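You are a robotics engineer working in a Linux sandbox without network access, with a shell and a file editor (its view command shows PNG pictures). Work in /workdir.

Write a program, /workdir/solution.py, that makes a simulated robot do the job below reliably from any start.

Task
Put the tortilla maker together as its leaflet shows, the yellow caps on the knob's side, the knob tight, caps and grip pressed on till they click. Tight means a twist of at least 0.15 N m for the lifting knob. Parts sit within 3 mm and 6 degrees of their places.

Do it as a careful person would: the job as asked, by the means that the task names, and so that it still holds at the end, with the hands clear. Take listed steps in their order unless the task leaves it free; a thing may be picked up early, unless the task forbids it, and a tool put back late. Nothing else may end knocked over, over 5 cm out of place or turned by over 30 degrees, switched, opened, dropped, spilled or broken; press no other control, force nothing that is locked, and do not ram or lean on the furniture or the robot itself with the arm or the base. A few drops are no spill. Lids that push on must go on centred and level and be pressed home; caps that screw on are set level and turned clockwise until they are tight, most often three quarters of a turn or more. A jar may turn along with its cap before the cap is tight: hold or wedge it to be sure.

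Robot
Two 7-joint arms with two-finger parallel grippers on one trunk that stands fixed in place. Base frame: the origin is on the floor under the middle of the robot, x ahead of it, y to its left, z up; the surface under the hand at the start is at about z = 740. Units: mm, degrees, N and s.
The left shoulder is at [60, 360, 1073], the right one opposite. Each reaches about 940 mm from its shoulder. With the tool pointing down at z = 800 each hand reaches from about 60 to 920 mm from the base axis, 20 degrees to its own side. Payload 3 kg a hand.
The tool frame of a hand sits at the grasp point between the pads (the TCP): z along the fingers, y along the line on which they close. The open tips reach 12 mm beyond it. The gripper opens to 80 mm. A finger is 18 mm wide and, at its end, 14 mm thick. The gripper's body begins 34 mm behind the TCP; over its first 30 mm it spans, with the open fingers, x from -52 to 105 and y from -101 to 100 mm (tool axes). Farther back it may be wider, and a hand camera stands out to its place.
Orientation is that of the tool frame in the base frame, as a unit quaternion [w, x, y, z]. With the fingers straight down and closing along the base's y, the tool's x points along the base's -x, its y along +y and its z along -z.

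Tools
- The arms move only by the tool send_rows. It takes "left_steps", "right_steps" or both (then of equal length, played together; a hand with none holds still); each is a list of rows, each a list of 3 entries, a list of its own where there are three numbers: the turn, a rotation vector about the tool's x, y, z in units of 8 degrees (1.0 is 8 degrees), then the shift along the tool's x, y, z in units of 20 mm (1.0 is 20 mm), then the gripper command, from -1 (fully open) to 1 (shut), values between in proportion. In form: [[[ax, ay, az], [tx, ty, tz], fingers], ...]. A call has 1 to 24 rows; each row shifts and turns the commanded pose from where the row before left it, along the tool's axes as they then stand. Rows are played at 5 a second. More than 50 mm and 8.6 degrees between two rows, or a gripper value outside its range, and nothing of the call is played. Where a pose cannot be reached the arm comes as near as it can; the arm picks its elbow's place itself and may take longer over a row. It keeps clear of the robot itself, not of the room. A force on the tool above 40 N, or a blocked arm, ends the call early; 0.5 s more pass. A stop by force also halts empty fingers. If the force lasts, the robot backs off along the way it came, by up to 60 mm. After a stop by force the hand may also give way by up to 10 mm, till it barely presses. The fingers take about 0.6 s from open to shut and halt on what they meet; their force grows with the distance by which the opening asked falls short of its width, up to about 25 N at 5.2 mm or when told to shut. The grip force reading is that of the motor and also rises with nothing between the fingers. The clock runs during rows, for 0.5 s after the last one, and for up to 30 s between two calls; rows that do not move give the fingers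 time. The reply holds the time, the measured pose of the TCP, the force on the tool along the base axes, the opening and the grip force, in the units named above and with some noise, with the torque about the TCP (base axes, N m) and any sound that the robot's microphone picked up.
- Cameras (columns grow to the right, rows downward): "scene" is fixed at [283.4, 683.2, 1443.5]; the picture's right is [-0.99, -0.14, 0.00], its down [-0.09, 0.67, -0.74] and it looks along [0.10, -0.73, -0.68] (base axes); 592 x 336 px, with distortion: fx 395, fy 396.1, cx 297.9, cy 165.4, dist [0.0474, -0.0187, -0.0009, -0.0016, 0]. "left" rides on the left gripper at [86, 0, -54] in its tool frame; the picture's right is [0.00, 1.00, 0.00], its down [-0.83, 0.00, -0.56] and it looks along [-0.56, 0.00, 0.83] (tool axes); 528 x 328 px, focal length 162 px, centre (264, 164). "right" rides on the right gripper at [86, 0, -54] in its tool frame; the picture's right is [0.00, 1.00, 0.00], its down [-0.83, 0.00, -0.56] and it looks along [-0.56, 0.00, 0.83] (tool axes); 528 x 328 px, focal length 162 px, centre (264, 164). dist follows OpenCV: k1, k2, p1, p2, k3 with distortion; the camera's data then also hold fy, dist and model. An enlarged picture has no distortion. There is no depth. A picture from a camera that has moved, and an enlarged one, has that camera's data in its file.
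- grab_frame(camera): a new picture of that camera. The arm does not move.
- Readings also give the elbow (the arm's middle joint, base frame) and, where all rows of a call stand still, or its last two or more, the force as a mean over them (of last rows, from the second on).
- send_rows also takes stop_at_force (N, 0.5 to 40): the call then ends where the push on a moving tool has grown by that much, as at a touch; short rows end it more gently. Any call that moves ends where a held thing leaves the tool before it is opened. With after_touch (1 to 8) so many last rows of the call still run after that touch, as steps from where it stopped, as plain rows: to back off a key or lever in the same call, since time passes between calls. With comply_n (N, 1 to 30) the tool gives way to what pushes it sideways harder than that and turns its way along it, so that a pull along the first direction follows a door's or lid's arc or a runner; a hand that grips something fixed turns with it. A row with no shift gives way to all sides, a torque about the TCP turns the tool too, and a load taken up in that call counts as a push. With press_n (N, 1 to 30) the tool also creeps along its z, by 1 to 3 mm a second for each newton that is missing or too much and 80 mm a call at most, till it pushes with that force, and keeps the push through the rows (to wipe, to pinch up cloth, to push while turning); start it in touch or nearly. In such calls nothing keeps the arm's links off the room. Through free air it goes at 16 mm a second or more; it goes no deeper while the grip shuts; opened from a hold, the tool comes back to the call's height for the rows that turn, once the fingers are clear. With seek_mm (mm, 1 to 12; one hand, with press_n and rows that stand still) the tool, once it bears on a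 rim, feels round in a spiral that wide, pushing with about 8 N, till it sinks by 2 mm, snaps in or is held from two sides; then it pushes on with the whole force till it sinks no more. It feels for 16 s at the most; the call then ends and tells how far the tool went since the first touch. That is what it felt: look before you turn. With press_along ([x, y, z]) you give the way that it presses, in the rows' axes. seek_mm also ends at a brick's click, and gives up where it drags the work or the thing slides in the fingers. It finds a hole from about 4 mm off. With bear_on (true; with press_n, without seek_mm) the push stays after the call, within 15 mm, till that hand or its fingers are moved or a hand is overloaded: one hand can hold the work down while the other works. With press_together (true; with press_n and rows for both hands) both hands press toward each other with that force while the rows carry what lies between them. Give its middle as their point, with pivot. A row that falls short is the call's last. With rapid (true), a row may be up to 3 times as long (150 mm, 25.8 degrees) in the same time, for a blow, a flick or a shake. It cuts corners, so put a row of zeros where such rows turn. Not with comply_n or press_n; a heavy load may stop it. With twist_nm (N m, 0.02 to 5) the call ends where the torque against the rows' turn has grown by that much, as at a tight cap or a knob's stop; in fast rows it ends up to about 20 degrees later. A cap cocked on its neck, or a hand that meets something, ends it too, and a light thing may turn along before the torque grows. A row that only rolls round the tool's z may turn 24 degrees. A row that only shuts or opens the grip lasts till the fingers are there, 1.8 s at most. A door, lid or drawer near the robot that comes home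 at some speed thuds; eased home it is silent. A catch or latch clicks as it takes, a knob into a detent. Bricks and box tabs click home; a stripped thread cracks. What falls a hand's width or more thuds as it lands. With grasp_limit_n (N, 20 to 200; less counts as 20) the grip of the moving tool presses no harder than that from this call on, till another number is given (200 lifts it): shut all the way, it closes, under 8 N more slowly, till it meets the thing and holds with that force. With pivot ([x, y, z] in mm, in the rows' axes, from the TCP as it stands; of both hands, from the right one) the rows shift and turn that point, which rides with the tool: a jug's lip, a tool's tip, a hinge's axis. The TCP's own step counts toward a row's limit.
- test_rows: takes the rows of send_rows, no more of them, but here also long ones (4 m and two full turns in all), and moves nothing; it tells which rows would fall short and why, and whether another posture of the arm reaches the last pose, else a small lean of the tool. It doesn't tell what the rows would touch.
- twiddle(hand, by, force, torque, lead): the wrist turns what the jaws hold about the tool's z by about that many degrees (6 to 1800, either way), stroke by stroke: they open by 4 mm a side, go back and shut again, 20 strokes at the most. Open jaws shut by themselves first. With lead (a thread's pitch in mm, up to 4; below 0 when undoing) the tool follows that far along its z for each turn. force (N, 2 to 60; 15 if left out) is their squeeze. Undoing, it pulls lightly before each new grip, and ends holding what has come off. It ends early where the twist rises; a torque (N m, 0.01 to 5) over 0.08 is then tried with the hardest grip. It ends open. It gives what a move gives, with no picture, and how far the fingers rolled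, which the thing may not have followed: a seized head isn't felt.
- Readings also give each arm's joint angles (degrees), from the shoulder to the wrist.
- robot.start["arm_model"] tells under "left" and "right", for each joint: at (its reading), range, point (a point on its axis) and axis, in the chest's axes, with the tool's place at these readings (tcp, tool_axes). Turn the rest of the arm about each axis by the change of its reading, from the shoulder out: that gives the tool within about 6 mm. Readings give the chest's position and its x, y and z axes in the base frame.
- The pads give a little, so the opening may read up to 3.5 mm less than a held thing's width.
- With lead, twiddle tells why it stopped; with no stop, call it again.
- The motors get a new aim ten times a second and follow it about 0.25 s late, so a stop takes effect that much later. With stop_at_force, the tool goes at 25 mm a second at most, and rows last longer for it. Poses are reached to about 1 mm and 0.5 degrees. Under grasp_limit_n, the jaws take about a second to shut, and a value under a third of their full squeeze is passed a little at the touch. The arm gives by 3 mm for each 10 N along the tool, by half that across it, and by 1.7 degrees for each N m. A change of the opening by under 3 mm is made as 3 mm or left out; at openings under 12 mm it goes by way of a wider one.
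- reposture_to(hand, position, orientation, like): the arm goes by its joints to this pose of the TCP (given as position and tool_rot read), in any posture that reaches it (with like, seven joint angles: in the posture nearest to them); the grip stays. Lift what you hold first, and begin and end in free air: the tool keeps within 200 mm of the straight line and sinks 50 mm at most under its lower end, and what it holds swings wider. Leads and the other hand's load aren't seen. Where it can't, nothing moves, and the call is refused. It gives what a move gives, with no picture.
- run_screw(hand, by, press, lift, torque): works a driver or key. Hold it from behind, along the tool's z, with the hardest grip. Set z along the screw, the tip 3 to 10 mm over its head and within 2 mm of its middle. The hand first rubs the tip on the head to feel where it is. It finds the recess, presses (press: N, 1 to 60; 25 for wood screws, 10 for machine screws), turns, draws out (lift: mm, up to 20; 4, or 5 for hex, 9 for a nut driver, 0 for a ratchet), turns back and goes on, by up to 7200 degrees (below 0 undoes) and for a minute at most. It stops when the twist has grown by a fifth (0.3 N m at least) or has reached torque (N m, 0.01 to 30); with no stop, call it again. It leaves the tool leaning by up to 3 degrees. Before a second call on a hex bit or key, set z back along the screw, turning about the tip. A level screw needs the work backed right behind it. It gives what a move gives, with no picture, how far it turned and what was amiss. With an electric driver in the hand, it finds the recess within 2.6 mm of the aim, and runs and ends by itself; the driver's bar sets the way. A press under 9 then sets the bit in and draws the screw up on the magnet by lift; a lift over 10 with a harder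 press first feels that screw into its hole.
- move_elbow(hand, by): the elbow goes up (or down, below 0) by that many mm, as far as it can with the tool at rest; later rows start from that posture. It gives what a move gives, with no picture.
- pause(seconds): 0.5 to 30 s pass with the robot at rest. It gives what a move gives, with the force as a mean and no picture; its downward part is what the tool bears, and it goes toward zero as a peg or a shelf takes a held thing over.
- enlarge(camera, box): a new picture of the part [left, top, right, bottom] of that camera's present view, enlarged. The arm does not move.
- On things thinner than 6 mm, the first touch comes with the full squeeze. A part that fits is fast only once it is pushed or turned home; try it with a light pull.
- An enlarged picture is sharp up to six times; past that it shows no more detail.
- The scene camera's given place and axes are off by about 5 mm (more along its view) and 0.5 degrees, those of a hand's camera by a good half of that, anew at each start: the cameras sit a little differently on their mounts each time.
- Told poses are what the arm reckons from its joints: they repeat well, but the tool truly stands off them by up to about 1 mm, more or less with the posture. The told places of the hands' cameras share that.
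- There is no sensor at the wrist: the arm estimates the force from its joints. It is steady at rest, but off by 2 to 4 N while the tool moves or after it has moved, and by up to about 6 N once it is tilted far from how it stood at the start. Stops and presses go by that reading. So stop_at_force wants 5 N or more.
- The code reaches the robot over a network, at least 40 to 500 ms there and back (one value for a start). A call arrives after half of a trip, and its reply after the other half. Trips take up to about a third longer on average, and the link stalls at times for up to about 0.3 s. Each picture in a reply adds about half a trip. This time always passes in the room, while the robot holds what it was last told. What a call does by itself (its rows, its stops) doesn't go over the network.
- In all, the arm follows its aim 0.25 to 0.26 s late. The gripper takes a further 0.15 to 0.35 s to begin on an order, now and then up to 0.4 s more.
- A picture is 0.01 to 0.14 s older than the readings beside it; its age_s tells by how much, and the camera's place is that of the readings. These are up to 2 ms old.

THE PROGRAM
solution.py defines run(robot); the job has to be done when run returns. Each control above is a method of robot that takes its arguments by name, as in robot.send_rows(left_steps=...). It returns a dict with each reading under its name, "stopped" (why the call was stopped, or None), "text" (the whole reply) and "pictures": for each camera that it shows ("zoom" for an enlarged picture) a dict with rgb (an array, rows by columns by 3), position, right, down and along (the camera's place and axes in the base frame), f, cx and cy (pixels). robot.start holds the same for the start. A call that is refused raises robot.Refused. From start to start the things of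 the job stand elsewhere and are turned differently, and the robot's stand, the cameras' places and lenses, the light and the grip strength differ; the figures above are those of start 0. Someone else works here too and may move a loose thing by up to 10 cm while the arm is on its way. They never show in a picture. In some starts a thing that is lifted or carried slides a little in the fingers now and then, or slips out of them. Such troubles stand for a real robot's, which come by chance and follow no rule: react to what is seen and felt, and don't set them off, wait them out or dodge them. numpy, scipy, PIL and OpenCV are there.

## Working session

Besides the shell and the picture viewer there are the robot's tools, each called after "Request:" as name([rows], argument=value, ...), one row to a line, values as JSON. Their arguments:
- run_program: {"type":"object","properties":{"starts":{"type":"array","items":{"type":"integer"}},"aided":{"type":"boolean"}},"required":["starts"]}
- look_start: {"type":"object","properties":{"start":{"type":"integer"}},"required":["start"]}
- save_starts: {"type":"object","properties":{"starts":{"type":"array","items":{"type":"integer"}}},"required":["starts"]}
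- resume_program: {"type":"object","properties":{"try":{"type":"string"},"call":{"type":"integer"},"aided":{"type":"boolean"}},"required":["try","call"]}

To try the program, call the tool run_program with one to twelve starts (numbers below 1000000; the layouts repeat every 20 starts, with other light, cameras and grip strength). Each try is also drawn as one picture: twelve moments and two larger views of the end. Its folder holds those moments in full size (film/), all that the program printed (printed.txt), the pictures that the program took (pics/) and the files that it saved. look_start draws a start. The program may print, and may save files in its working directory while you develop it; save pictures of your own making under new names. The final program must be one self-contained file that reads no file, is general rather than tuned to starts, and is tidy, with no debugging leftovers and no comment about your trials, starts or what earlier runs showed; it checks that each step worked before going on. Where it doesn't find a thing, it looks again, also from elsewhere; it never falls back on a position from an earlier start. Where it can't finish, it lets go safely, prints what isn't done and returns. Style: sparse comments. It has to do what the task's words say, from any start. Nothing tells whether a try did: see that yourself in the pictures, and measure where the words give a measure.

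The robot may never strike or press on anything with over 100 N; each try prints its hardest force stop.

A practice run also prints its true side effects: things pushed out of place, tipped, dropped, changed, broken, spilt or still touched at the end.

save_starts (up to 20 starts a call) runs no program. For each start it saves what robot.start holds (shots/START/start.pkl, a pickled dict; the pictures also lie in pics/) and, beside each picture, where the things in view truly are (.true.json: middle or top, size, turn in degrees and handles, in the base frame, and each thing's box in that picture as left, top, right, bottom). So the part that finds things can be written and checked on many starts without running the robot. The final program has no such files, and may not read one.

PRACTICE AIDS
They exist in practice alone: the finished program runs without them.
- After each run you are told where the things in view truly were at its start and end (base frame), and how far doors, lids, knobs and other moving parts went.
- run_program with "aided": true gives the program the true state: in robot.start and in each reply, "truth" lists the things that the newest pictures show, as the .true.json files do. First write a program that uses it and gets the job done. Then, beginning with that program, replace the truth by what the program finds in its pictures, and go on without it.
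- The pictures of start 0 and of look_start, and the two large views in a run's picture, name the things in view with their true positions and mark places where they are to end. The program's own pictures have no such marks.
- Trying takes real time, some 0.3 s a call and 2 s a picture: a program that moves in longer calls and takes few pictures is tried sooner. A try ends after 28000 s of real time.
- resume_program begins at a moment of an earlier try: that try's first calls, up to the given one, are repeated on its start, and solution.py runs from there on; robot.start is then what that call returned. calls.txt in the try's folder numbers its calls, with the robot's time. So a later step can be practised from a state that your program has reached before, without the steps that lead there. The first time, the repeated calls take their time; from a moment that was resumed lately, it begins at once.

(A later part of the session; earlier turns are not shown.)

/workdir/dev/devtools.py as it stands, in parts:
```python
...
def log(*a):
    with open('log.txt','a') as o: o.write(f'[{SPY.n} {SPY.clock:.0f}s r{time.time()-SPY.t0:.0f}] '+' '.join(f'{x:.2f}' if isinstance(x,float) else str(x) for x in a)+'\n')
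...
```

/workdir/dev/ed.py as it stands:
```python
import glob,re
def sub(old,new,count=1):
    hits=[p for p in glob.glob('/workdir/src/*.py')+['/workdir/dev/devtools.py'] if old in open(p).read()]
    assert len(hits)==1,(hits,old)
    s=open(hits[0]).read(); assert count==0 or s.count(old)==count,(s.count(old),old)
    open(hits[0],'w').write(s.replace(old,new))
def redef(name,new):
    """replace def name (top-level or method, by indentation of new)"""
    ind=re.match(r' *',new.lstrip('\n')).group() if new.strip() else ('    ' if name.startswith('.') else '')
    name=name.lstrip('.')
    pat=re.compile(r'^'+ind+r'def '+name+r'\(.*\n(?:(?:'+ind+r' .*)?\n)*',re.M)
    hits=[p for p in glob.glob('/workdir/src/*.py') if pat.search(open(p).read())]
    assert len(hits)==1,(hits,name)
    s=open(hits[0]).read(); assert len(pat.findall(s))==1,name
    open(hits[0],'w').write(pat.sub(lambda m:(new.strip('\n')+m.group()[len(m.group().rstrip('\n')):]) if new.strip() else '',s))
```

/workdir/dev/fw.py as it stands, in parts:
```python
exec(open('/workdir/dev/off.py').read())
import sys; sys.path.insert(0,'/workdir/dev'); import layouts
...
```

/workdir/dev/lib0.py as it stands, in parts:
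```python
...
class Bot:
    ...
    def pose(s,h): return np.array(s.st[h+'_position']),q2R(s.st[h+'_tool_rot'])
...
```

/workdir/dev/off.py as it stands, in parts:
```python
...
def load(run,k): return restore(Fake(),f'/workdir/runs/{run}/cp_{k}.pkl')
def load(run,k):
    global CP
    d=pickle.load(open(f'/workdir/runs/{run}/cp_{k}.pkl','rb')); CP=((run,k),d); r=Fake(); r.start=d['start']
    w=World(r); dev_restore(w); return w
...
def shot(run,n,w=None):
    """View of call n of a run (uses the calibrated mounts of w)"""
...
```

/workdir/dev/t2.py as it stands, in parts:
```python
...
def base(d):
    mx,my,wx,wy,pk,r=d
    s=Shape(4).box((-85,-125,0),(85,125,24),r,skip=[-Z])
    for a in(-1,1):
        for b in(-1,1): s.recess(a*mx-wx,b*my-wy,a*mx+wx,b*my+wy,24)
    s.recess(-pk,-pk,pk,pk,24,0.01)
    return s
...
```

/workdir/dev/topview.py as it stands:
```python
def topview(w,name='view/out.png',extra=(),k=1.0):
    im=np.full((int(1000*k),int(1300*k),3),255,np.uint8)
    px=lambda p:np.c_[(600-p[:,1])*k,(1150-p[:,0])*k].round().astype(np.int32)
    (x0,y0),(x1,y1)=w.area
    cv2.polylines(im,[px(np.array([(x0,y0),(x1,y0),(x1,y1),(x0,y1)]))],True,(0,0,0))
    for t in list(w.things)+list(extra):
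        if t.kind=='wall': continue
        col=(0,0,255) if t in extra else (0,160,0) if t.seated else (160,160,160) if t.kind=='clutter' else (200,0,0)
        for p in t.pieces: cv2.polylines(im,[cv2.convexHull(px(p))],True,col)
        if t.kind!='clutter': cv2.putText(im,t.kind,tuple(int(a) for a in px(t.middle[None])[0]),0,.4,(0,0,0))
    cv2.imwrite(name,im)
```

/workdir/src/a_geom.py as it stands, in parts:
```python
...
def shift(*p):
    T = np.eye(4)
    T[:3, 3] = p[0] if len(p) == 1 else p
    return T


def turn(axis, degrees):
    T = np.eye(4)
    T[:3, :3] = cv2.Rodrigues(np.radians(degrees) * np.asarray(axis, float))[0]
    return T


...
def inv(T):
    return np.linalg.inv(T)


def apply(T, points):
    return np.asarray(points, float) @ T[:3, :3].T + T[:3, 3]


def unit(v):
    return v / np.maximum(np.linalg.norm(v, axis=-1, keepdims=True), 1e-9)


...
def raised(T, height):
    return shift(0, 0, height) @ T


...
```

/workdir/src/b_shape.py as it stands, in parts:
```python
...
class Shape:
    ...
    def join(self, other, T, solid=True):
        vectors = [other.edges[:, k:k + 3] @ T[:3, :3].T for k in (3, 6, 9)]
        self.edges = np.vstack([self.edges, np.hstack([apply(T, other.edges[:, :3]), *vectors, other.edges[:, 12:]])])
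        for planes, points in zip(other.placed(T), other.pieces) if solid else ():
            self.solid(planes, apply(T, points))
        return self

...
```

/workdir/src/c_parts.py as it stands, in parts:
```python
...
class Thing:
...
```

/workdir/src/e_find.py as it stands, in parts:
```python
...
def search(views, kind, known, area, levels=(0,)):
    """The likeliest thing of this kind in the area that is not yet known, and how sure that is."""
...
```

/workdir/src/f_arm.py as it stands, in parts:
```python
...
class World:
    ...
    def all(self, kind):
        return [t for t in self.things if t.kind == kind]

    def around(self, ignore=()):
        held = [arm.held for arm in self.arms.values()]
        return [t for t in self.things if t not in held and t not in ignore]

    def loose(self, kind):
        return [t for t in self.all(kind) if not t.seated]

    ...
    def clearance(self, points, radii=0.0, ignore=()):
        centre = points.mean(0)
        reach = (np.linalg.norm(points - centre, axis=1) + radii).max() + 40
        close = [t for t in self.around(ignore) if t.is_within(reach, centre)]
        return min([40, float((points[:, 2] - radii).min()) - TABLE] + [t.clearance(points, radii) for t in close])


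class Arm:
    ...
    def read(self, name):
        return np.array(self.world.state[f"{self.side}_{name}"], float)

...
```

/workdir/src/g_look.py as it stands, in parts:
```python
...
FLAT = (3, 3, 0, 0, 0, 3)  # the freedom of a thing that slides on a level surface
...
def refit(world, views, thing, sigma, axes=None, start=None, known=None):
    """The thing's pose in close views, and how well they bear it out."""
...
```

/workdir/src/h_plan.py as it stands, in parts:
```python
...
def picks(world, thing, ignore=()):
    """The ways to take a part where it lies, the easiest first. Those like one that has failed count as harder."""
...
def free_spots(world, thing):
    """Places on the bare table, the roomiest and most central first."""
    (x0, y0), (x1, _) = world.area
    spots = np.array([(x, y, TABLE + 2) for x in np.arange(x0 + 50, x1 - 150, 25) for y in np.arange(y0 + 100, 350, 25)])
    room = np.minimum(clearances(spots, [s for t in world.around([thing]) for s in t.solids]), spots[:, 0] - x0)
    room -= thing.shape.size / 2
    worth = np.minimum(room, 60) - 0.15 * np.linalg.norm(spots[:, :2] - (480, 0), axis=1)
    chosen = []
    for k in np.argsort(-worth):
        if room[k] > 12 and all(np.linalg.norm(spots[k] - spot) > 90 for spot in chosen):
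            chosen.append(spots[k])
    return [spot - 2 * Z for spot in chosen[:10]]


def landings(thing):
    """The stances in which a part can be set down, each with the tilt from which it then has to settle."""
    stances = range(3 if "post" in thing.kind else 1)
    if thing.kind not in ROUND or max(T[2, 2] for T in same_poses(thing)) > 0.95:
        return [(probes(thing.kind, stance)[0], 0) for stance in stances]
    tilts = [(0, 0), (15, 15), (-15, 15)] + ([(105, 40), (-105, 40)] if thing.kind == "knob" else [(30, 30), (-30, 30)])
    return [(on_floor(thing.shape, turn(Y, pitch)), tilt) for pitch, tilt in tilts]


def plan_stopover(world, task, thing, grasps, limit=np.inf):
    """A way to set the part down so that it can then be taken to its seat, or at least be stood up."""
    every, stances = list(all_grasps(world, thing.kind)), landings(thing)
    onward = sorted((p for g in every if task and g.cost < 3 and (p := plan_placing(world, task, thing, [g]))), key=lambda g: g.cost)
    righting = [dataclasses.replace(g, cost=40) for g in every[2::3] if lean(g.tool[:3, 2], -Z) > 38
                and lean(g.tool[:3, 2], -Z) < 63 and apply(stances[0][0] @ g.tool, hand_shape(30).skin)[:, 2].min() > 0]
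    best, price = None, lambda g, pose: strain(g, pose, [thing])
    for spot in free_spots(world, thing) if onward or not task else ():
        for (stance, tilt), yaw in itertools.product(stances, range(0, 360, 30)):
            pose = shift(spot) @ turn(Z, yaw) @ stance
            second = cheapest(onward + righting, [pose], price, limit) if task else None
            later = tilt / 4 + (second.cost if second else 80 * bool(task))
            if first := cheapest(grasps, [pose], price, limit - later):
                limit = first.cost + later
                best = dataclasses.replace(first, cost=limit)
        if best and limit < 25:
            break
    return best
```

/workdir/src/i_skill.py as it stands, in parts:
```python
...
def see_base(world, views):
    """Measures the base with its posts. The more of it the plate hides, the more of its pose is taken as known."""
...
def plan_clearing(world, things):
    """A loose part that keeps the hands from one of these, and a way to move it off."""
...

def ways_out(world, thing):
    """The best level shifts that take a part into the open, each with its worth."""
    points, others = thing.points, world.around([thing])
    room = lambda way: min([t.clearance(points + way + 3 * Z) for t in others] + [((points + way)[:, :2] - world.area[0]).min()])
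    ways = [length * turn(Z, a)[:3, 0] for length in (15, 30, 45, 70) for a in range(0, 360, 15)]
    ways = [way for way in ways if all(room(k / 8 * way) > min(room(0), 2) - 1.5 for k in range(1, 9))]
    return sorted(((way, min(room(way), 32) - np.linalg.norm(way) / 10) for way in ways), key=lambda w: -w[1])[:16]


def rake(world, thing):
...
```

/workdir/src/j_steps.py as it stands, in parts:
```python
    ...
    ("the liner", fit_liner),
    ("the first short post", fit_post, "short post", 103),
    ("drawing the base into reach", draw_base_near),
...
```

View /workdir/view/out.png

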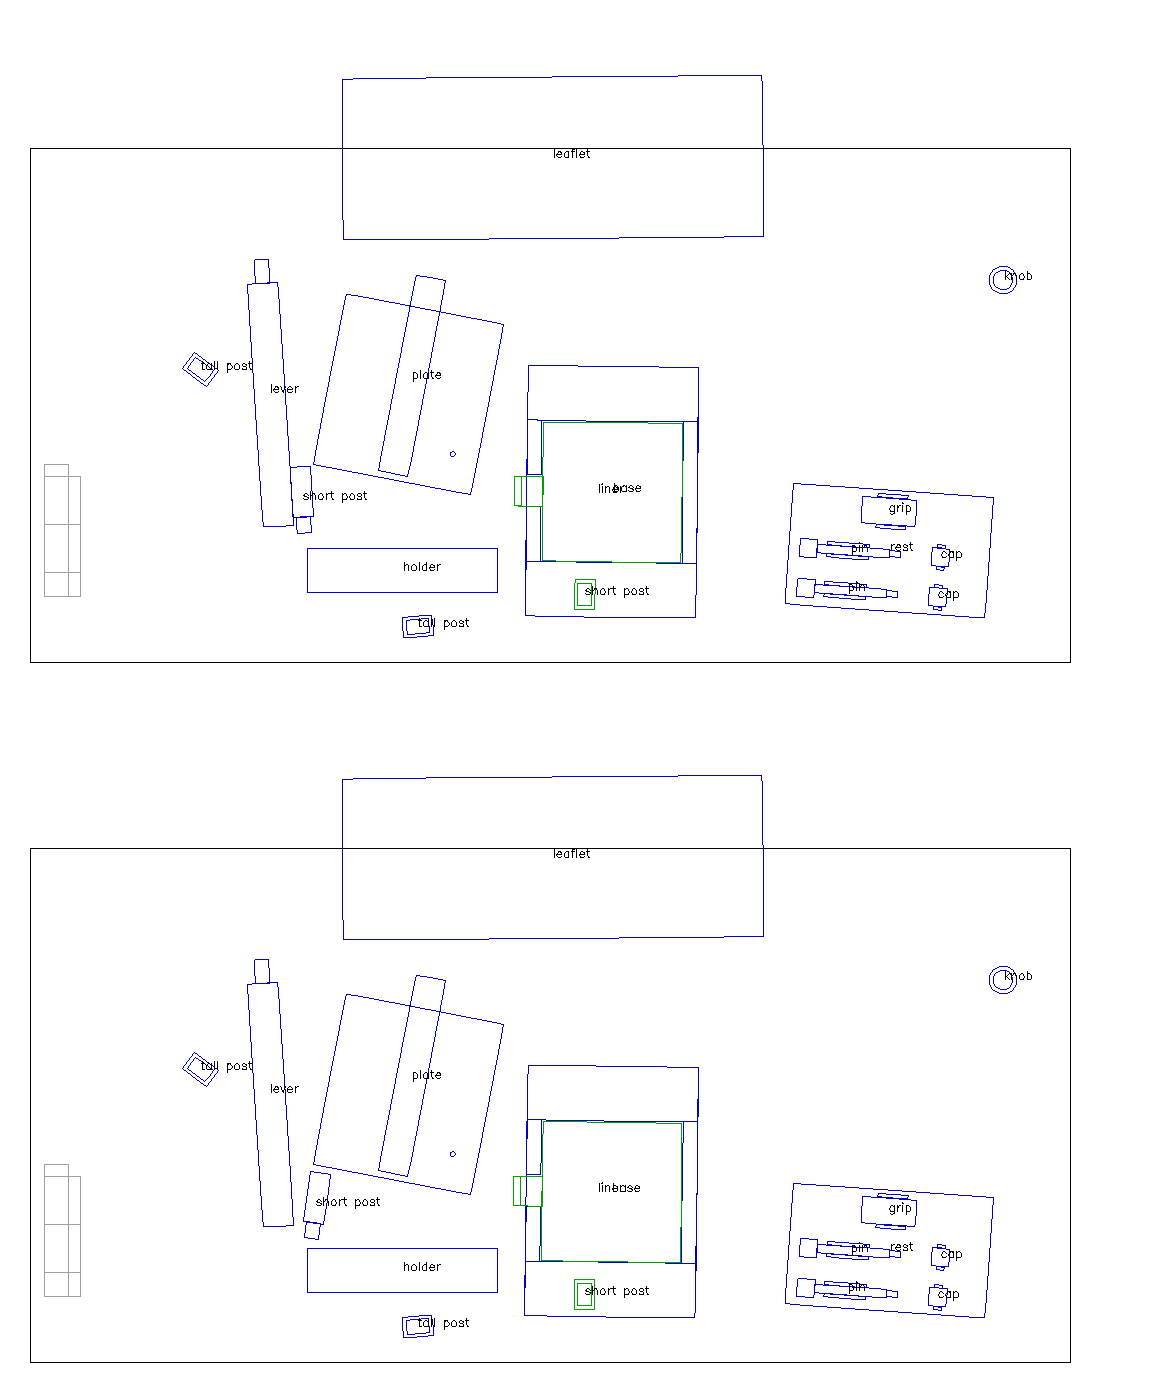

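```bash
cd /workdir && cat > /tmp/e.py <<'E'
from ed import *
sub('''    room -= thing.shape.size / 2
    worth = np.minimum(room, 60) - 0.15 * np.linalg.norm(spots[:, :2] - (480, 0), axis=1)
''','''    radius = thing.shape.size / 2
    worth = np.minimum(room - radius, 60) - 0.15 * np.linalg.norm(spots[:, :2] - (480, 0), axis=1)
''')
sub('''        if room[k] > 12 and all(''','''        if room[k] > 12 + min(radius, 60) and all(''')
sub('''            pose = shift(spot) @ turn(Z, yaw) @ stance
''','''            pose = shift(spot) @ turn(Z, yaw) @ stance
            if thing.shape.is_large and leeway(world, thing, pose) < 25:
                continue
''')
sub('''def landings(thing):''','''def leeway(world, thing, pose):
    """How far the part at this pose would be from the other things and from the table's edges."""
    points = apply(raised(pose, 3), thing.shape.skin)
    return min([t.clearance(points) for t in world.around([thing])] + [(points[:, :2] - world.area[0]).min()])


def landings(thing):''')
redef('ways_out','''def ways_out(world, thing):
    """The best level shifts that take a part into the open, each with its worth."""
    room = lambda way: leeway(world, thing, shift(way) @ thing.pose)
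    worth = lambda way: min(room(way), 32) - np.linalg.norm(way) / 10
    frees = lambda way: bool(picks(world, Thing(thing.kind, shift(way - 4 * unit(way)) @ thing.pose), [thing]))
    ways = [length * turn(Z, a)[:3, 0] for length in (15, 30, 45, 70) for a in range(0, 360, 15)]
    ways = [way for way in ways if all(room(k / 8 * way) > min(room(0), 2) - 1.5 for k in range(1, 9))]
    return [(way, worth(way) + 30 * frees(way)) for way in sorted(ways, key=worth)[-20:]]
''')
E
PYTHONPATH=dev python3 /tmp/e.py; cat > /tmp/a.py <<'E'
exec(open('dev/off.py').read())
ims=[]
for k in (4,'f581'):
    w=load('044_start146',k)
    if k!=4:
        c=[t for t in w.things if t.kind=='clutter' and t.shape.size<100][0]; w.things[w.things.index(c)]=Thing('short post',c.pose)
    p=w.loose('short post')[0]; t=time.time()
    o,g=plan_clearing(w,[p]); print(o.kind,g.arm.side,g.cost,g.goal.round(1),time.time()-t)
    t=time.time(); print([(a.round(),round(b)) for a,b in ways_out(w,p)],time.time()-t)
    topview(w,extra=[Thing('lever',g.goal)]); ims.append(cv2.imread('view/out.png')[150:850,50:1200])
cv2.imwrite('view/out.png',cv2.resize(ims[0],None,fx=.6,fy=.6,interpolation=cv2.INTER_AREA))
E
python3 /tmp/a.py
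```

```text
lever right 7.938145259189049 [[  -0.9   -0.5    0.   646.8]
 [   0.5   -0.9    0.  -329.7]
 [   0.     0.     1.   740. ]
 [   0.     0.     0.     1. ]] 2.2277865409851074
[(array([70.,  0.,  0.]), -5), (array([45.,  0.,  0.]), -4), (array([-15., -26.,   0.]), 28), (array([-15.,   0.,   0.]), -2), (array([14., -4.,  0.]), -2), (array([ -0., -15.,   0.]), -2), (array([30.,  0.,  0.]), -1), (array([-12., -43.,   0.]), 30), (array([15.,  0.,  0.]), 0), (array([-14.,  -4.,   0.]), 0), (array([-13.,  -8.,   0.]), 1), (array([ -8., -29.,   0.]), 32), (array([ -4., -14.,   0.]), 2), (array([-11., -11.,   0.]), 4), (array([ -8., -13.,   0.]), 6)] 3.1334502696990967
lever right 7.938145259189049 [[  -0.9   -0.5    0.   646.8]
 [   0.5   -0.9    0.  -329.7]
 [   0.     0.     1.   740. ]
 [   0.     0.     0.     1. ]] 2.352473020553589
[(array([ -8., -29.,   0.]), 29), (array([ -0., -30.,   0.]), 29), (array([  4., -14.,   0.]), 29), (array([ -8., -13.,   0.]), 30), (array([ -0., -15.,   0.]), 33), (array([ -4., -14.,   0.]), 34)] 4.591382265090942
```

View /workdir/view/out.png

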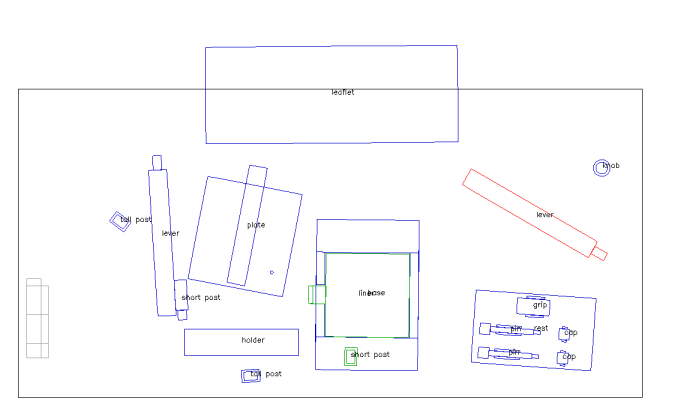

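```bash
cd /workdir && grep -h "passed its limit" -B6 -A3 runs/044_*/log.txt | cut -c1-190; python3 dev/pins.py 044; grep -h "FAILED" -B4 runs/044_start129/log.txt | cut -c1-200; grep -h "FAILED" -A10 runs/044_start129/log.txt | tail -8| cut -c1-120; for r in runs/044_*; do echo "$r: $(grep -h 'true_up lever' $r/log.txt | head -9 | sed -E 's/.*lever ([0-9.]+) \[ *([-0-9.]+) +([-0-9.]+).*/\1:\3/' | tr '\n' ' ') | P $(grep -h 'true_up plate' $r/log.txt | head -8 | sed -E 's/.*plate ([0-9.]+) \[ *([-0-9.]+) +([-0-9.]+).*/\1:\3/' | tr '\n' ' ')"; done
```

```text
[141 173s r350] advance [-0.  -0.  -4.1] moved [-0.8 -0.6 -3.4] left 0.70 [ 0.8 -0.5  1.6] False
[142 174s r352]   > send_rows head pan, tilt: [-1.6, 56.5]
[143 175s r355]   > send_rows head pan, tilt: [-1.6, 56.5]
[144 176s r358]   > send_rows head pan, tilt: [-1.6, 56.5]
[145 178s r361]   > send_rows head pan, tilt: [-1.6, 56.5]
[146 179s r363]   > send_rows head pan, tilt: [-1.6, 56.5]
[147 180s r364]   > send_rows head pan, tilt: [-1.6, 56.5] | stopped in row 1 (right hand): the force on the tool passed its limit at 40 N (the readings are fro
[148 181s r366]   > send_rows head pan, tilt: [-1.6, 56.5]
[149 182s r366]   > send_rows head pan, tilt: [-1.6, 56.5]
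[150 183s r367]   > send_rows head pan, tilt: [-1.6, 56.5]
('13', -10) 4_138r:16
('13', 0) 4_127l:21[-69,-52] 4_128r:16 4_130l:20[-68] 4_132l:16 4_135l:18[-71] 4_136l:15 4_137l:17[-17]! 4_143l:16 4_144l:18[-17]
('13', 10) 4_129l:16
('9', 0) 4_127l:16 4_128r:21[-73] 4_130l:18 4_132l:17 4_135l:18 4_136l:15 4_137l:18[-19] 4_138r:17 4_143l:23[-19] 4_144l:16
('9', 10) 4_129l:16
[144 203s r488]   > send_rows stopped in row 6 (right hand): the force on the tool changed by as much as was asked;  now lies on the row's line, as far along as
[144 203s r488] advance [ -0.  -0. -23.] moved [-0.4 -0.2 -5.5] left 17.50 [-1.2 -0.7 -0.5] True
[145 221s r538]   > send_rows the right tool went since the first touch: [-2.8, -0.9, -0.2]
[145 221s r538] press {'seek_mm': 2} moved [ -2.5  -0.8 -14.2] [ 6.6 -4.7  9.2] the right tool went since the first touch: [-2.8, -0.9, -0.2]
[148 225s r543] FAILED Failed('the right arm did not arrive (None)') 
      return step(world, *arguments)
    File "solution.py", line 1822, in fit_post
      release(arm, grasp.width)
      ~~~~~~~^^^^^^^^^^^^^^^^^^
    File "solution.py", line 1614, in release
      arm.go(raised(arm.aim, 25), 100)
      ~~~~~~^^^^^^^^^^^^^^^^^^^^^^^^^^
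    File "solution.py", line 1000, in go
runs/044_start127: 0.79:-0.41 0.92:-0.24 0.93:0.88 0.93:0.34  | P 0.80:-0.59 0.77:-0.51 0.83:0.01 0.80:-0.15 
runs/044_start128: 0.93:-0.81 0.87:0.03 0.98:0.96 0.93:0.4  | P 0.88:-0.03 0.80:-0.37 0.89:-0.07 
runs/044_start129: 0.90:-0.94 0.96:-0.26 0.89:0.12 0.95:0.29 0.95:0.61 0.96:0.06  | P 0.85:-0.65 0.81:1.42 0.85:-1.29 0.81:1.39 0.88:-0.66 0.93:-0.48 
runs/044_start130: 0.94:-0.19 0.90:-0.73 0.87:-0.71 0.93:0.38 0.88:-0.14 0.97:0.87 0.85:0.21 0.98:-0.35  | P 0.88:-1.19 0.89:0.09 0.87:-0.54 0.87:-1.52 0.85:2.71 0.90:-0.48 
runs/044_start132: 0.96:0.94 0.91:0.28 0.93:0.22 0.84:0.82 0.87:0.76 0.87:0.53 0.87:-0.3 0.80:0.16  | P 0.91:-1.43 0.88:0.27 0.80:-0.27 0.68:-1.43 0.72:3.19 0.71:-1.92 0.71:2.39 
runs/044_start135: 0.93:-0.56 0.96:0.87 0.93:0.21 0.94:0.34 0.98:0.91 0.98:0.89 0.97:0.63 0.99:0.3  | P 0.71:-0.15 0.81:-2.32 0.86:1.71 0.86:-0.3 
runs/044_start136: 0.91:1.75 0.89:0.25 0.99:0.82 0.94:0.06  | P 0.77:-0.48 0.81:-0.1 
runs/044_start137: 0.98:0.93 0.95:-0.39 0.96:-0.57 0.95:-0.38 0.95:-0.39 0.94:0.99 0.96:1.05 0.97:-0.02  | P 0.72:-1.05 0.84:-0.23 0.75:0.28 0.85:-0.25 
runs/044_start138: 0.90:0.43 0.96:0.66 0.93:0.73 0.88:1.12 0.96:-0.02  | P 0.84:-0.75 0.85:1.26 0.79:-0.73 0.84:1.69 0.84:-0.64 0.72:0.65 0.81:-0.64 0.73:0.25 
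runs/044_start143: 0.95:-3.06 0.91:0.54 0.91:-0.22 0.86:0.57 0.92:-0.18  | P 0.71:-0.96 0.72:1.52 0.73:-0.89 0.73:1.54 0.71:-1.55 0.74:-0.37 0.76:1.83 0.77:-0.71 
runs/044_start144: 0.93:-1.78 0.95:0.13 0.95:1.06 0.91:0.92 0.89:-0.9 0.99:0.68 0.96:-0.06  | P 0.71:-1.19 0.82:0.19 0.79:-0.31 
runs/044_start146:  | P 
```

```bash
cd /workdir && grep -n "true_up plate" runs/044_start132/log.txt runs/044_start129/log.txt| cut -c1-120; n=$(grep "true_up plate" runs/044_start132/log.txt | sed -n 5p | sed -E 's/\[([0-9]+) .*/\1/'); ls runs/044_start132/fit_0${n}_*; python3 - <<E
import cv2,glob,numpy as np,re
L=[int(re.match(r'\[(\d+)',l).group(1)) for l in open('runs/044_start132/log.txt') if 'true_up plate' in l]
ims=[]
for n in L[3:5]:
    f=sorted(glob.glob(f'runs/044_start132/fit_{n:04d}_*'))
    ims.append(np.hstack([cv2.imread(f[0])[:,528:],cv2.imread(f[1])]))
cv2.imwrite('view/out.png',np.vstack(ims))
E
```

```text
runs/044_start132/log.txt:100:[324 398s r827] true_up plate 0.91 [ 0.06 -1.43  0.  ] [ 0.03 -1.44 -0.  ]
runs/044_start132/log.txt:104:[338 415s r849] true_up plate 0.88 [-0.39  0.27  0.  ] [-0.14  0.36  0.  ]
runs/044_start132/log.txt:153:[601 724s r1379] true_up plate 0.80 [ 1.98 -0.27  0.  ] [-0.53 -1.15  0.  ]
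runs/044_start132/log.txt:157:[615 744s r1401] true_up plate 0.68 [-1.99 -1.43  0.  ] [-2.35 -1.56  0.  ]
runs/044_start132/log.txt:161:[631 764s r1429] true_up plate 0.72 [0.48 3.19 0.  ] [-0.75  2.75  0.  ]
runs/044_start132/log.txt:165:[645 782s r1452] true_up plate 0.71 [-0.63 -1.92  0.  ] [-1.28 -2.15  0.  ]
runs/044_start132/log.txt:169:[661 802s r1479] true_up plate 0.71 [-0.48  2.39  0.  ] [-1.31  2.1   0.  ]
runs/044_start129/log.txt:117:[358 491s r905] true_up plate 0.85 [-0.36 -0.65  0.  ] [-1.14 -0.93 -0.  ]
runs/044_start129/log.txt:121:[374 520s r941] true_up plate 0.81 [-0.09  1.42 -0.  ] [0.54 1.64 0.  ]
runs/044_start129/log.txt:125:[390 550s r976] true_up plate 0.85 [ 0.18 -1.29  0.  ] [ 0.5  -1.17 -0.  ]
runs/044_start129/log.txt:129:[406 579s r1010] true_up plate 0.81 [-0.35  1.39  0.  ] [ 0.14  1.56 -0.  ]
runs/044_start129/log.txt:133:[419 605s r1036] true_up plate 0.88 [ 0.15 -0.66 -0.  ] [ 0.46 -0.55  0.  ]
runs/044_start129/log.txt:174:[649 906s r1524] true_up plate 0.93 [ 1.98 -0.48  0.  ] [ 0.49 -1.    0.  ]
runs/044_start132/fit_0631_144_base.jpg
runs/044_start132/fit_0631_145_plate.jpg
runs/044_start132/fit_0631_146_plate.jpg
runs/044_start132/fit_0631_147_plate.jpg
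runs/044_start132/fit_0631_148_plate.jpg
runs/044_start132/fit_0631_149_plate.jpg
```

View /workdir/view/out.png

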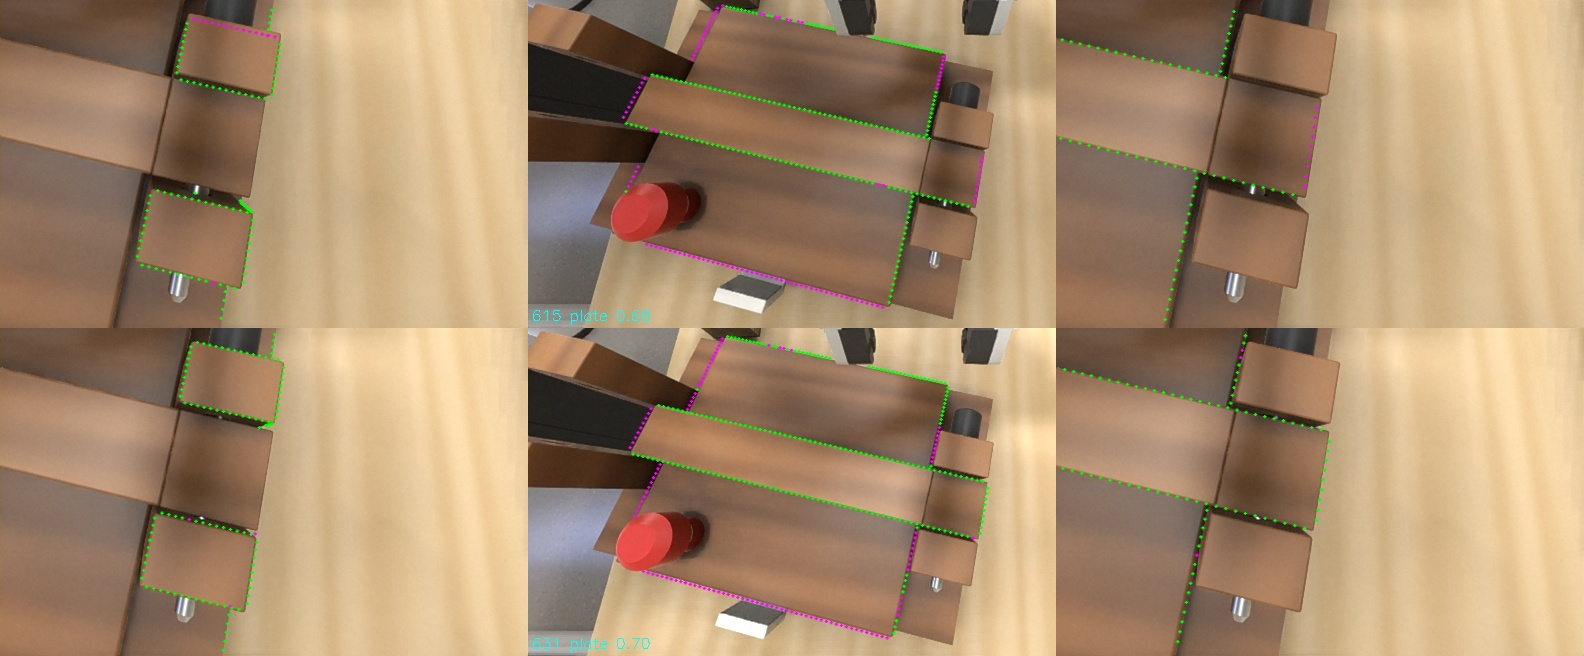

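```bash
cd /workdir && cat > /tmp/r.py <<'E'
import re,sys
run,a,b=sys.argv[1],int(sys.argv[2]),int(sys.argv[3]); side=sys.argv[4]
raw=open(f'runs/{run}/raw.txt').read()
for m in re.finditer(r'^#(\d+) (\w+)(.*?)(?=^#\d+ |\Z)',raw,re.M|re.S):
    if a<=int(m[1])<=b and m[2]!='enlarge':
        g=lambda k:(re.search(side+'_'+k+r': (.*)',m[3]) or [0,''])[1]
        print(m[1],m[2][:4],g('position'),g('tool_rot'),g('force'),g('finger_gap'),'STOP' if 'stopped in' in m[3] else '')
E
sed -n 153,169p runs/044_start132/log.txt | cut -c1-140; python3 /tmp/r.py 044_start132 616 643 left;  sed -n 117,122p runs/044_start129/log.txt | cut -c1-140; python3 /tmp/r.py 044_start129 360 388 left
```

```text
[601 724s r1379] true_up plate 0.80 [ 1.98 -0.27  0.  ] [-0.53 -1.15  0.  ]
[601 724s r1379] take plate right [ 649.48 -121.59  786.02] 2.21 [127.28 127.28  -0.  ]
[605 734s r1386] advance [ -0.   0. -25.] moved [ -0.2   0.3 -24.8] left 0.20 [ 0.2 -0.4 -0.8] False
[606 735s r1388] closed 29.90 28.6 [-0.4 -1.4 -0.5]
[615 744s r1401] true_up plate 0.68 [-1.99 -1.43  0.  ] [-2.35 -1.56  0.  ]
[615 744s r1401] take plate right [ 648.12 -119.5   786.02] 2.21 [127.28 127.28  -0.  ]
[618 751s r1406] advance [ -0.   0. -25.] moved [  0.2   0.4 -24.8] left 0.20 [ 0.3  0.9 -0.6] False
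[619 752s r1408] closed 29.90 27.9 [ 0.1 -0.6 -0.6]
[631 764s r1429] true_up plate 0.72 [0.48 3.19 0.  ] [-0.75  2.75  0.  ]
[631 764s r1429] take plate right [ 652.73 -122.02  786.02] 2.21 [127.28 127.28  -0.  ]
[634 772s r1434] advance [ -0.   0. -25.] moved [  0.7   0.4 -25. ] left 0.00 [-0.5  0.2 -0.4] False
[635 773s r1436] closed 30.00 28.3 [ 0.2 -1.4 -0.2]
[645 782s r1452] true_up plate 0.71 [-0.63 -1.92  0.  ] [-1.28 -2.15  0.  ]
[645 782s r1452] take plate right [ 647.18 -119.99  786.02] 2.21 [127.28 127.28  -0.  ]
[648 790s r1457] advance [ -0.   0. -25.] moved [  0.1   0.  -24.8] left 0.20 [ 0.5  0.9 -0.7] False
[649 791s r1459] closed 29.90 28.0 [ 0.3 -0.9 -1. ]
[661 802s r1479] true_up plate 0.71 [-0.48  2.39  0.  ] [-1.31  2.1   0.  ]
616 repo [450.2, 370.2, 1199.8] [0.0, 0.001, 1.0, -0.001] [1.5, -1.1, 0.3] 26.6 
617 send [450.0, 370.3, 1199.9] [0.0, 0.0, 1.0, -0.001] [1.4, -1.1, 0.3] 26.6 
618 send [450.1, 370.3, 1199.9] [0.0, 0.0, 1.0, -0.001] [1.6, -1.1, 0.0] 26.6 
619 send [450.1, 370.2, 1199.8] [0.0, 0.0, 1.0, -0.001] [1.6, -1.1, 0.0] 26.6 
620 send [450.1, 370.3, 1199.8] [0.0, 0.0, 1.0, -0.001] [1.5, -1.1, 0.0] 26.6 
621 send [450.1, 370.3, 1199.8] [0.0, 0.0, 1.0, -0.001] [1.6, -1.0, 0.0] 26.6 
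622 send [450.1, 370.2, 1199.8] [0.0, 0.001, 1.0, -0.001] [1.6, -1.1, 0.1] 26.6 
623 send [450.1, 370.3, 1199.8] [0.0, 0.0, 1.0, -0.001] [1.6, -1.2, 0.1] 26.6 
624 send [450.1, 370.2, 1199.8] [0.0, 0.0, 1.0, -0.001] [1.6, -1.2, 0.1] 26.6 
625 send [450.1, 370.3, 1199.8] [0.0, 0.0, 1.0, -0.001] [1.6, -1.1, 0.0] 26.6 
626 send [450.2, 370.2, 1199.8] [0.0, 0.001, 1.0, -0.001] [1.6, -1.1, 0.0] 26.6 
627 send [450.3, 370.3, 1199.8] [0.0, 0.0, 1.0, -0.001] [1.0, -0.9, 0.4] 26.6 
628 repo [450.1, 370.3, 1199.8] [0.0, 0.0, 1.0, -0.001] [0.5, 0.3, -0.1] 26.6 
629 send [450.1, 370.3, 1199.8] [0.0, 0.0, 1.0, -0.001] [0.5, 0.3, -0.2] 26.6 
632 repo [450.1, 370.3, 1199.8] [0.0, 0.001, 1.0, -0.001] [0.7, 0.8, -0.8] 26.6 
633 send [450.1, 370.3, 1199.9] [0.0, 0.0, 1.0, -0.001] [0.6, 0.6, -0.6] 26.6 
634 send [450.1, 370.3, 1199.8] [0.0, 0.0, 1.0, -0.001] [0.7, 0.7, -0.7] 26.6 
635 send [450.1, 370.2, 1199.8] [0.0, 0.0, 1.0, -0.001] [0.7, 0.6, -0.7] 26.6 
636 send [450.2, 370.2, 1199.8] [0.0, 0.0, 1.0, -0.001] [0.7, 0.5, -0.8] 26.6 
637 send [450.2, 370.3, 1199.8] [0.0, 0.0, 1.0, -0.001] [0.6, 0.5, -0.7] 26.6 
638 send [450.2, 370.2, 1199.8] [0.0, 0.0, 1.0, -0.001] [0.6, 0.7, -0.7] 26.6 
639 send [450.1, 370.3, 1199.8] [0.0, 0.0, 1.0, -0.001] [0.7, 0.6, -0.7] 26.6 
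640 send [450.2, 370.2, 1199.8] [0.0, 0.0, 1.0, -0.001] [0.7, 0.6, -0.9] 26.6 
641 send [450.2, 370.3, 1199.8] [0.0, 0.0, 1.0, -0.001] [0.6, 0.5, -0.8] 26.6 
642 repo [450.1, 370.3, 1199.9] [0.0, 0.0, 1.0, -0.001] [-0.1, -0.4, 0.5] 26.6 
643 send [450.1, 370.3, 1199.8] [0.0, 0.0, 1.0, -0.001] [-0.1, -0.3, 0.6] 26.6 
[358 491s r905] true_up plate 0.85 [-0.36 -0.65  0.  ] [-1.14 -0.93 -0.  ]
[358 491s r905] take plate left [ 651.51 -106.95  785.39] 2.54 [127.28 127.28  -0.  ]
[361 502s r913] advance [ -0.   0. -25.] moved [  0.2  -0.1 -25.4] left -0.40 [ 1.1 -0.8 -0.1] False
[362 504s r916] closed 30.00 31.1 [1.2 0.4 0. ]
[374 520s r941] true_up plate 0.81 [-0.09  1.42 -0.  ] [0.54 1.64 0.  ]
[374 520s r941] take plate left [ 653.43 -108.14  785.39] 2.54 [127.28 127.28  -0.  ]
360 send [639.1, -106.7, 824.8] [0.001, 1.0, -0.015, -0.002] [-0.1, -0.1, -0.8] 38.0 
361 send [639.3, -106.8, 799.4] [0.0, 1.0, -0.015, -0.002] [1.1, -0.8, -0.1] 38.0 
362 send [639.4, -106.6, 799.5] [0.0, 1.0, -0.015, -0.002] [1.2, 0.4, 0.0] 30.0 
363 send [639.4, -106.6, 799.5] [0.0, 1.0, -0.015, -0.002] [1.3, 0.5, -0.1] 30.0 
364 send [639.5, -107.1, 799.5] [0.0, 1.0, -0.012, -0.002] [0.1, 1.7, 0.3] 30.0 
365 send [639.6, -107.7, 799.3] [0.0, 1.0, -0.011, -0.002] [-0.1, 2.2, 0.5] 30.0 
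366 send [640.5, -108.4, 799.3] [0.0, 1.0, -0.011, -0.002] [-1.2, -1.8, -0.3] 30.0 
367 send [640.3, -107.8, 799.2] [0.0, 1.0, -0.011, -0.002] [-0.1, -1.0, 2.0] 30.0 
368 send [640.1, -107.6, 799.1] [0.0, 1.0, -0.011, -0.002] [1.3, -0.5, -0.3] 38.0 
369 send [640.4, -107.5, 823.4] [0.0, 1.0, -0.011, -0.002] [0.2, 0.0, -0.4] 38.0 
370 send [640.2, -107.5, 848.7] [0.0, 1.0, -0.011, -0.002] [0.1, 1.4, -2.5] 38.0 
371 repo [723.0, -45.4, 857.9] [-0.123, -0.695, 0.698, -0.123] [0.7, 0.2, -0.7] 38.0 
372 send [723.0, -45.3, 858.0] [-0.123, -0.695, 0.698, -0.123] [0.7, 0.2, -0.7] 38.0 
375 repo [640.8, -107.9, 849.3] [-0.001, 1.0, -0.01, -0.001] [0.8, -0.6, -0.6] 38.0 
376 send [640.8, -108.0, 824.0] [-0.001, 1.0, -0.01, -0.002] [1.1, -0.2, -0.3] 38.0 
377 send [641.1, -107.7, 798.9] [-0.001, 1.0, -0.01, -0.002] [0.2, 0.3, 0.2] 38.0 
378 send [641.0, -107.9, 799.2] [-0.001, 1.0, -0.01, -0.002] [0.3, 0.1, -0.1] 30.0 
379 send [640.1, -107.5, 799.2] [-0.001, 1.0, -0.01, -0.001] [2.6, -0.7, -1.0] 30.0 
380 send [640.0, -107.6, 799.1] [0.0, 1.0, -0.012, -0.001] [0.3, 0.9, 1.0] 30.0 
381 send [639.7, -107.4, 799.1] [0.0, 1.0, -0.014, -0.001] [2.8, 0.8, -0.3] 30.0 
382 send [639.7, -107.4, 799.1] [0.0, 1.0, -0.014, -0.001] [3.6, 1.3, -0.3] 30.0 
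383 send [639.2, -107.6, 799.1] [0.0, 1.0, -0.012, -0.001] [1.5, 0.4, 0.5] 30.0 
384 send [639.2, -107.6, 799.1] [0.0, 1.0, -0.011, -0.001] [1.3, -0.2, -0.5] 38.0 
385 send [639.2, -107.5, 823.7] [0.0, 1.0, -0.011, -0.001] [0.0, 0.8, -1.5] 38.0 
386 send [638.9, -107.5, 849.6] [0.0, 1.0, -0.011, -0.001] [1.2, 0.1, -1.2] 38.0 
387 repo [723.4, -44.9, 858.4] [0.121, 0.697, -0.696, 0.123] [0.7, -0.3, 0.2] 38.0 
388 send [723.3, -45.2, 858.4] [0.121, 0.697, -0.696, 0.123] [0.3, -0.6, -0.2] 38.0 
```

```bash
cd /workdir && cat > /tmp/a.py <<'E'
exec(open('dev/off.py').read())
import copy
for s in (129,132,143,138,135,130,127,128,136,137,144):
    run=f'044_start{s}'; L=open(f'runs/{run}/log.txt').read().split('\n'); k=None; out=[]
    for l in L:
        if m:=re.search(r'CHECKPOINT (\d+)$',l): k=int(m[1]); w=None
        if 'true_up plate' in l:
            if w is None: w=load(run,k); out.append('|')
            n=int(re.match(r'\[(\d+)',l)[1]); vs=[shot(run,n-1,w),shot(run,n,w)]
            see_base(w,vs); th=w.all('plate')[0]; seat=shift(0,0,24)
            sh=copy.copy(th.shape); e=sh.edges; sh.edges=e[(np.abs(e[:,4])>.9)|(e[:,1]>110)]
            t2=Thing('plate',th.pose,sh); known=[t for t in w.things if t is not th]
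            r=[refit(w,vs,t2,FLAT,start=w.base.pose@seat@shift(0,a,0),known=known) for a in (0,-4,4,-8,8)]
            T,sc=max(r,key=lambda r:r[1])
            old=re.search(r'plate [\d.]+ \[ *([-\d.]+) +([-\d.]+)',l)[2]
            out.append(f"{old}>{apply(inv(w.base.pose)@T,(0,103,0))[1]-103:.2f}({sc:.2f})")
    print(s,' '.join(out))
E
python3 /tmp/a.py
```

```text
129 | -0.65>-0.88(0.99) 1.42>0.15(0.93) -1.29>-1.45(0.96) 1.39>0.41(0.94) -0.66>-1.05(0.95) | -0.48>-0.98(0.96)
132 | -1.43>-1.63(0.97) 0.27>0.14(0.95) | -0.27>-0.71(0.85) -1.43>-0.46(0.76) 3.19>1.23(0.81) -1.92>-0.90(0.80) 2.39>0.57(0.81)
143 | -0.96>-1.61(0.78) 1.52>-0.12(0.85) -0.89>-1.50(0.92) 1.54>-0.65(0.81) -1.55>-1.67(0.82) | -0.37>-0.86(0.81) 1.83>-0.13(0.84) -0.71>-1.16(0.82) -0.46>-0.77(0.84)
138 | -0.75>-1.03(0.96) 1.26>0.82(0.95) -0.73>-0.78(0.94) 1.69>0.59(0.98) -0.64>-0.85(0.95) | 0.65>0.10(0.81) -0.64>-0.66(0.94) 0.25>-0.29(0.80)
135 | -0.15>-0.47(0.75) | -2.32>-1.17(0.99) 1.71>1.14(0.95) -0.3>-0.77(0.95)
130 | -1.19>-1.75(0.97) 0.09>-0.38(0.97) | -0.54>-0.98(0.88) -1.52>-0.42(0.98) 2.71>0.85(0.97) -0.48>-0.95(0.98)
127 | -0.59>-1.12(0.88) -0.51>-0.63(0.88) 0.01>-0.26(0.92) | -0.15>-0.73(0.88)
128 | -0.03>-0.36(0.98) | -0.37>-0.70(0.82) -0.07>-0.35(0.96)
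136 | -0.48>-0.98(0.83) | -0.1>-0.47(0.90)
137 | -1.05>-1.49(0.83) -0.23>-0.62(0.94) | 0.28>-0.21(0.80) -0.25>-0.66(0.94)
144 | -1.19>-1.53(0.88) 0.19>-0.29(0.90) | -0.31>-0.74(0.82)
```

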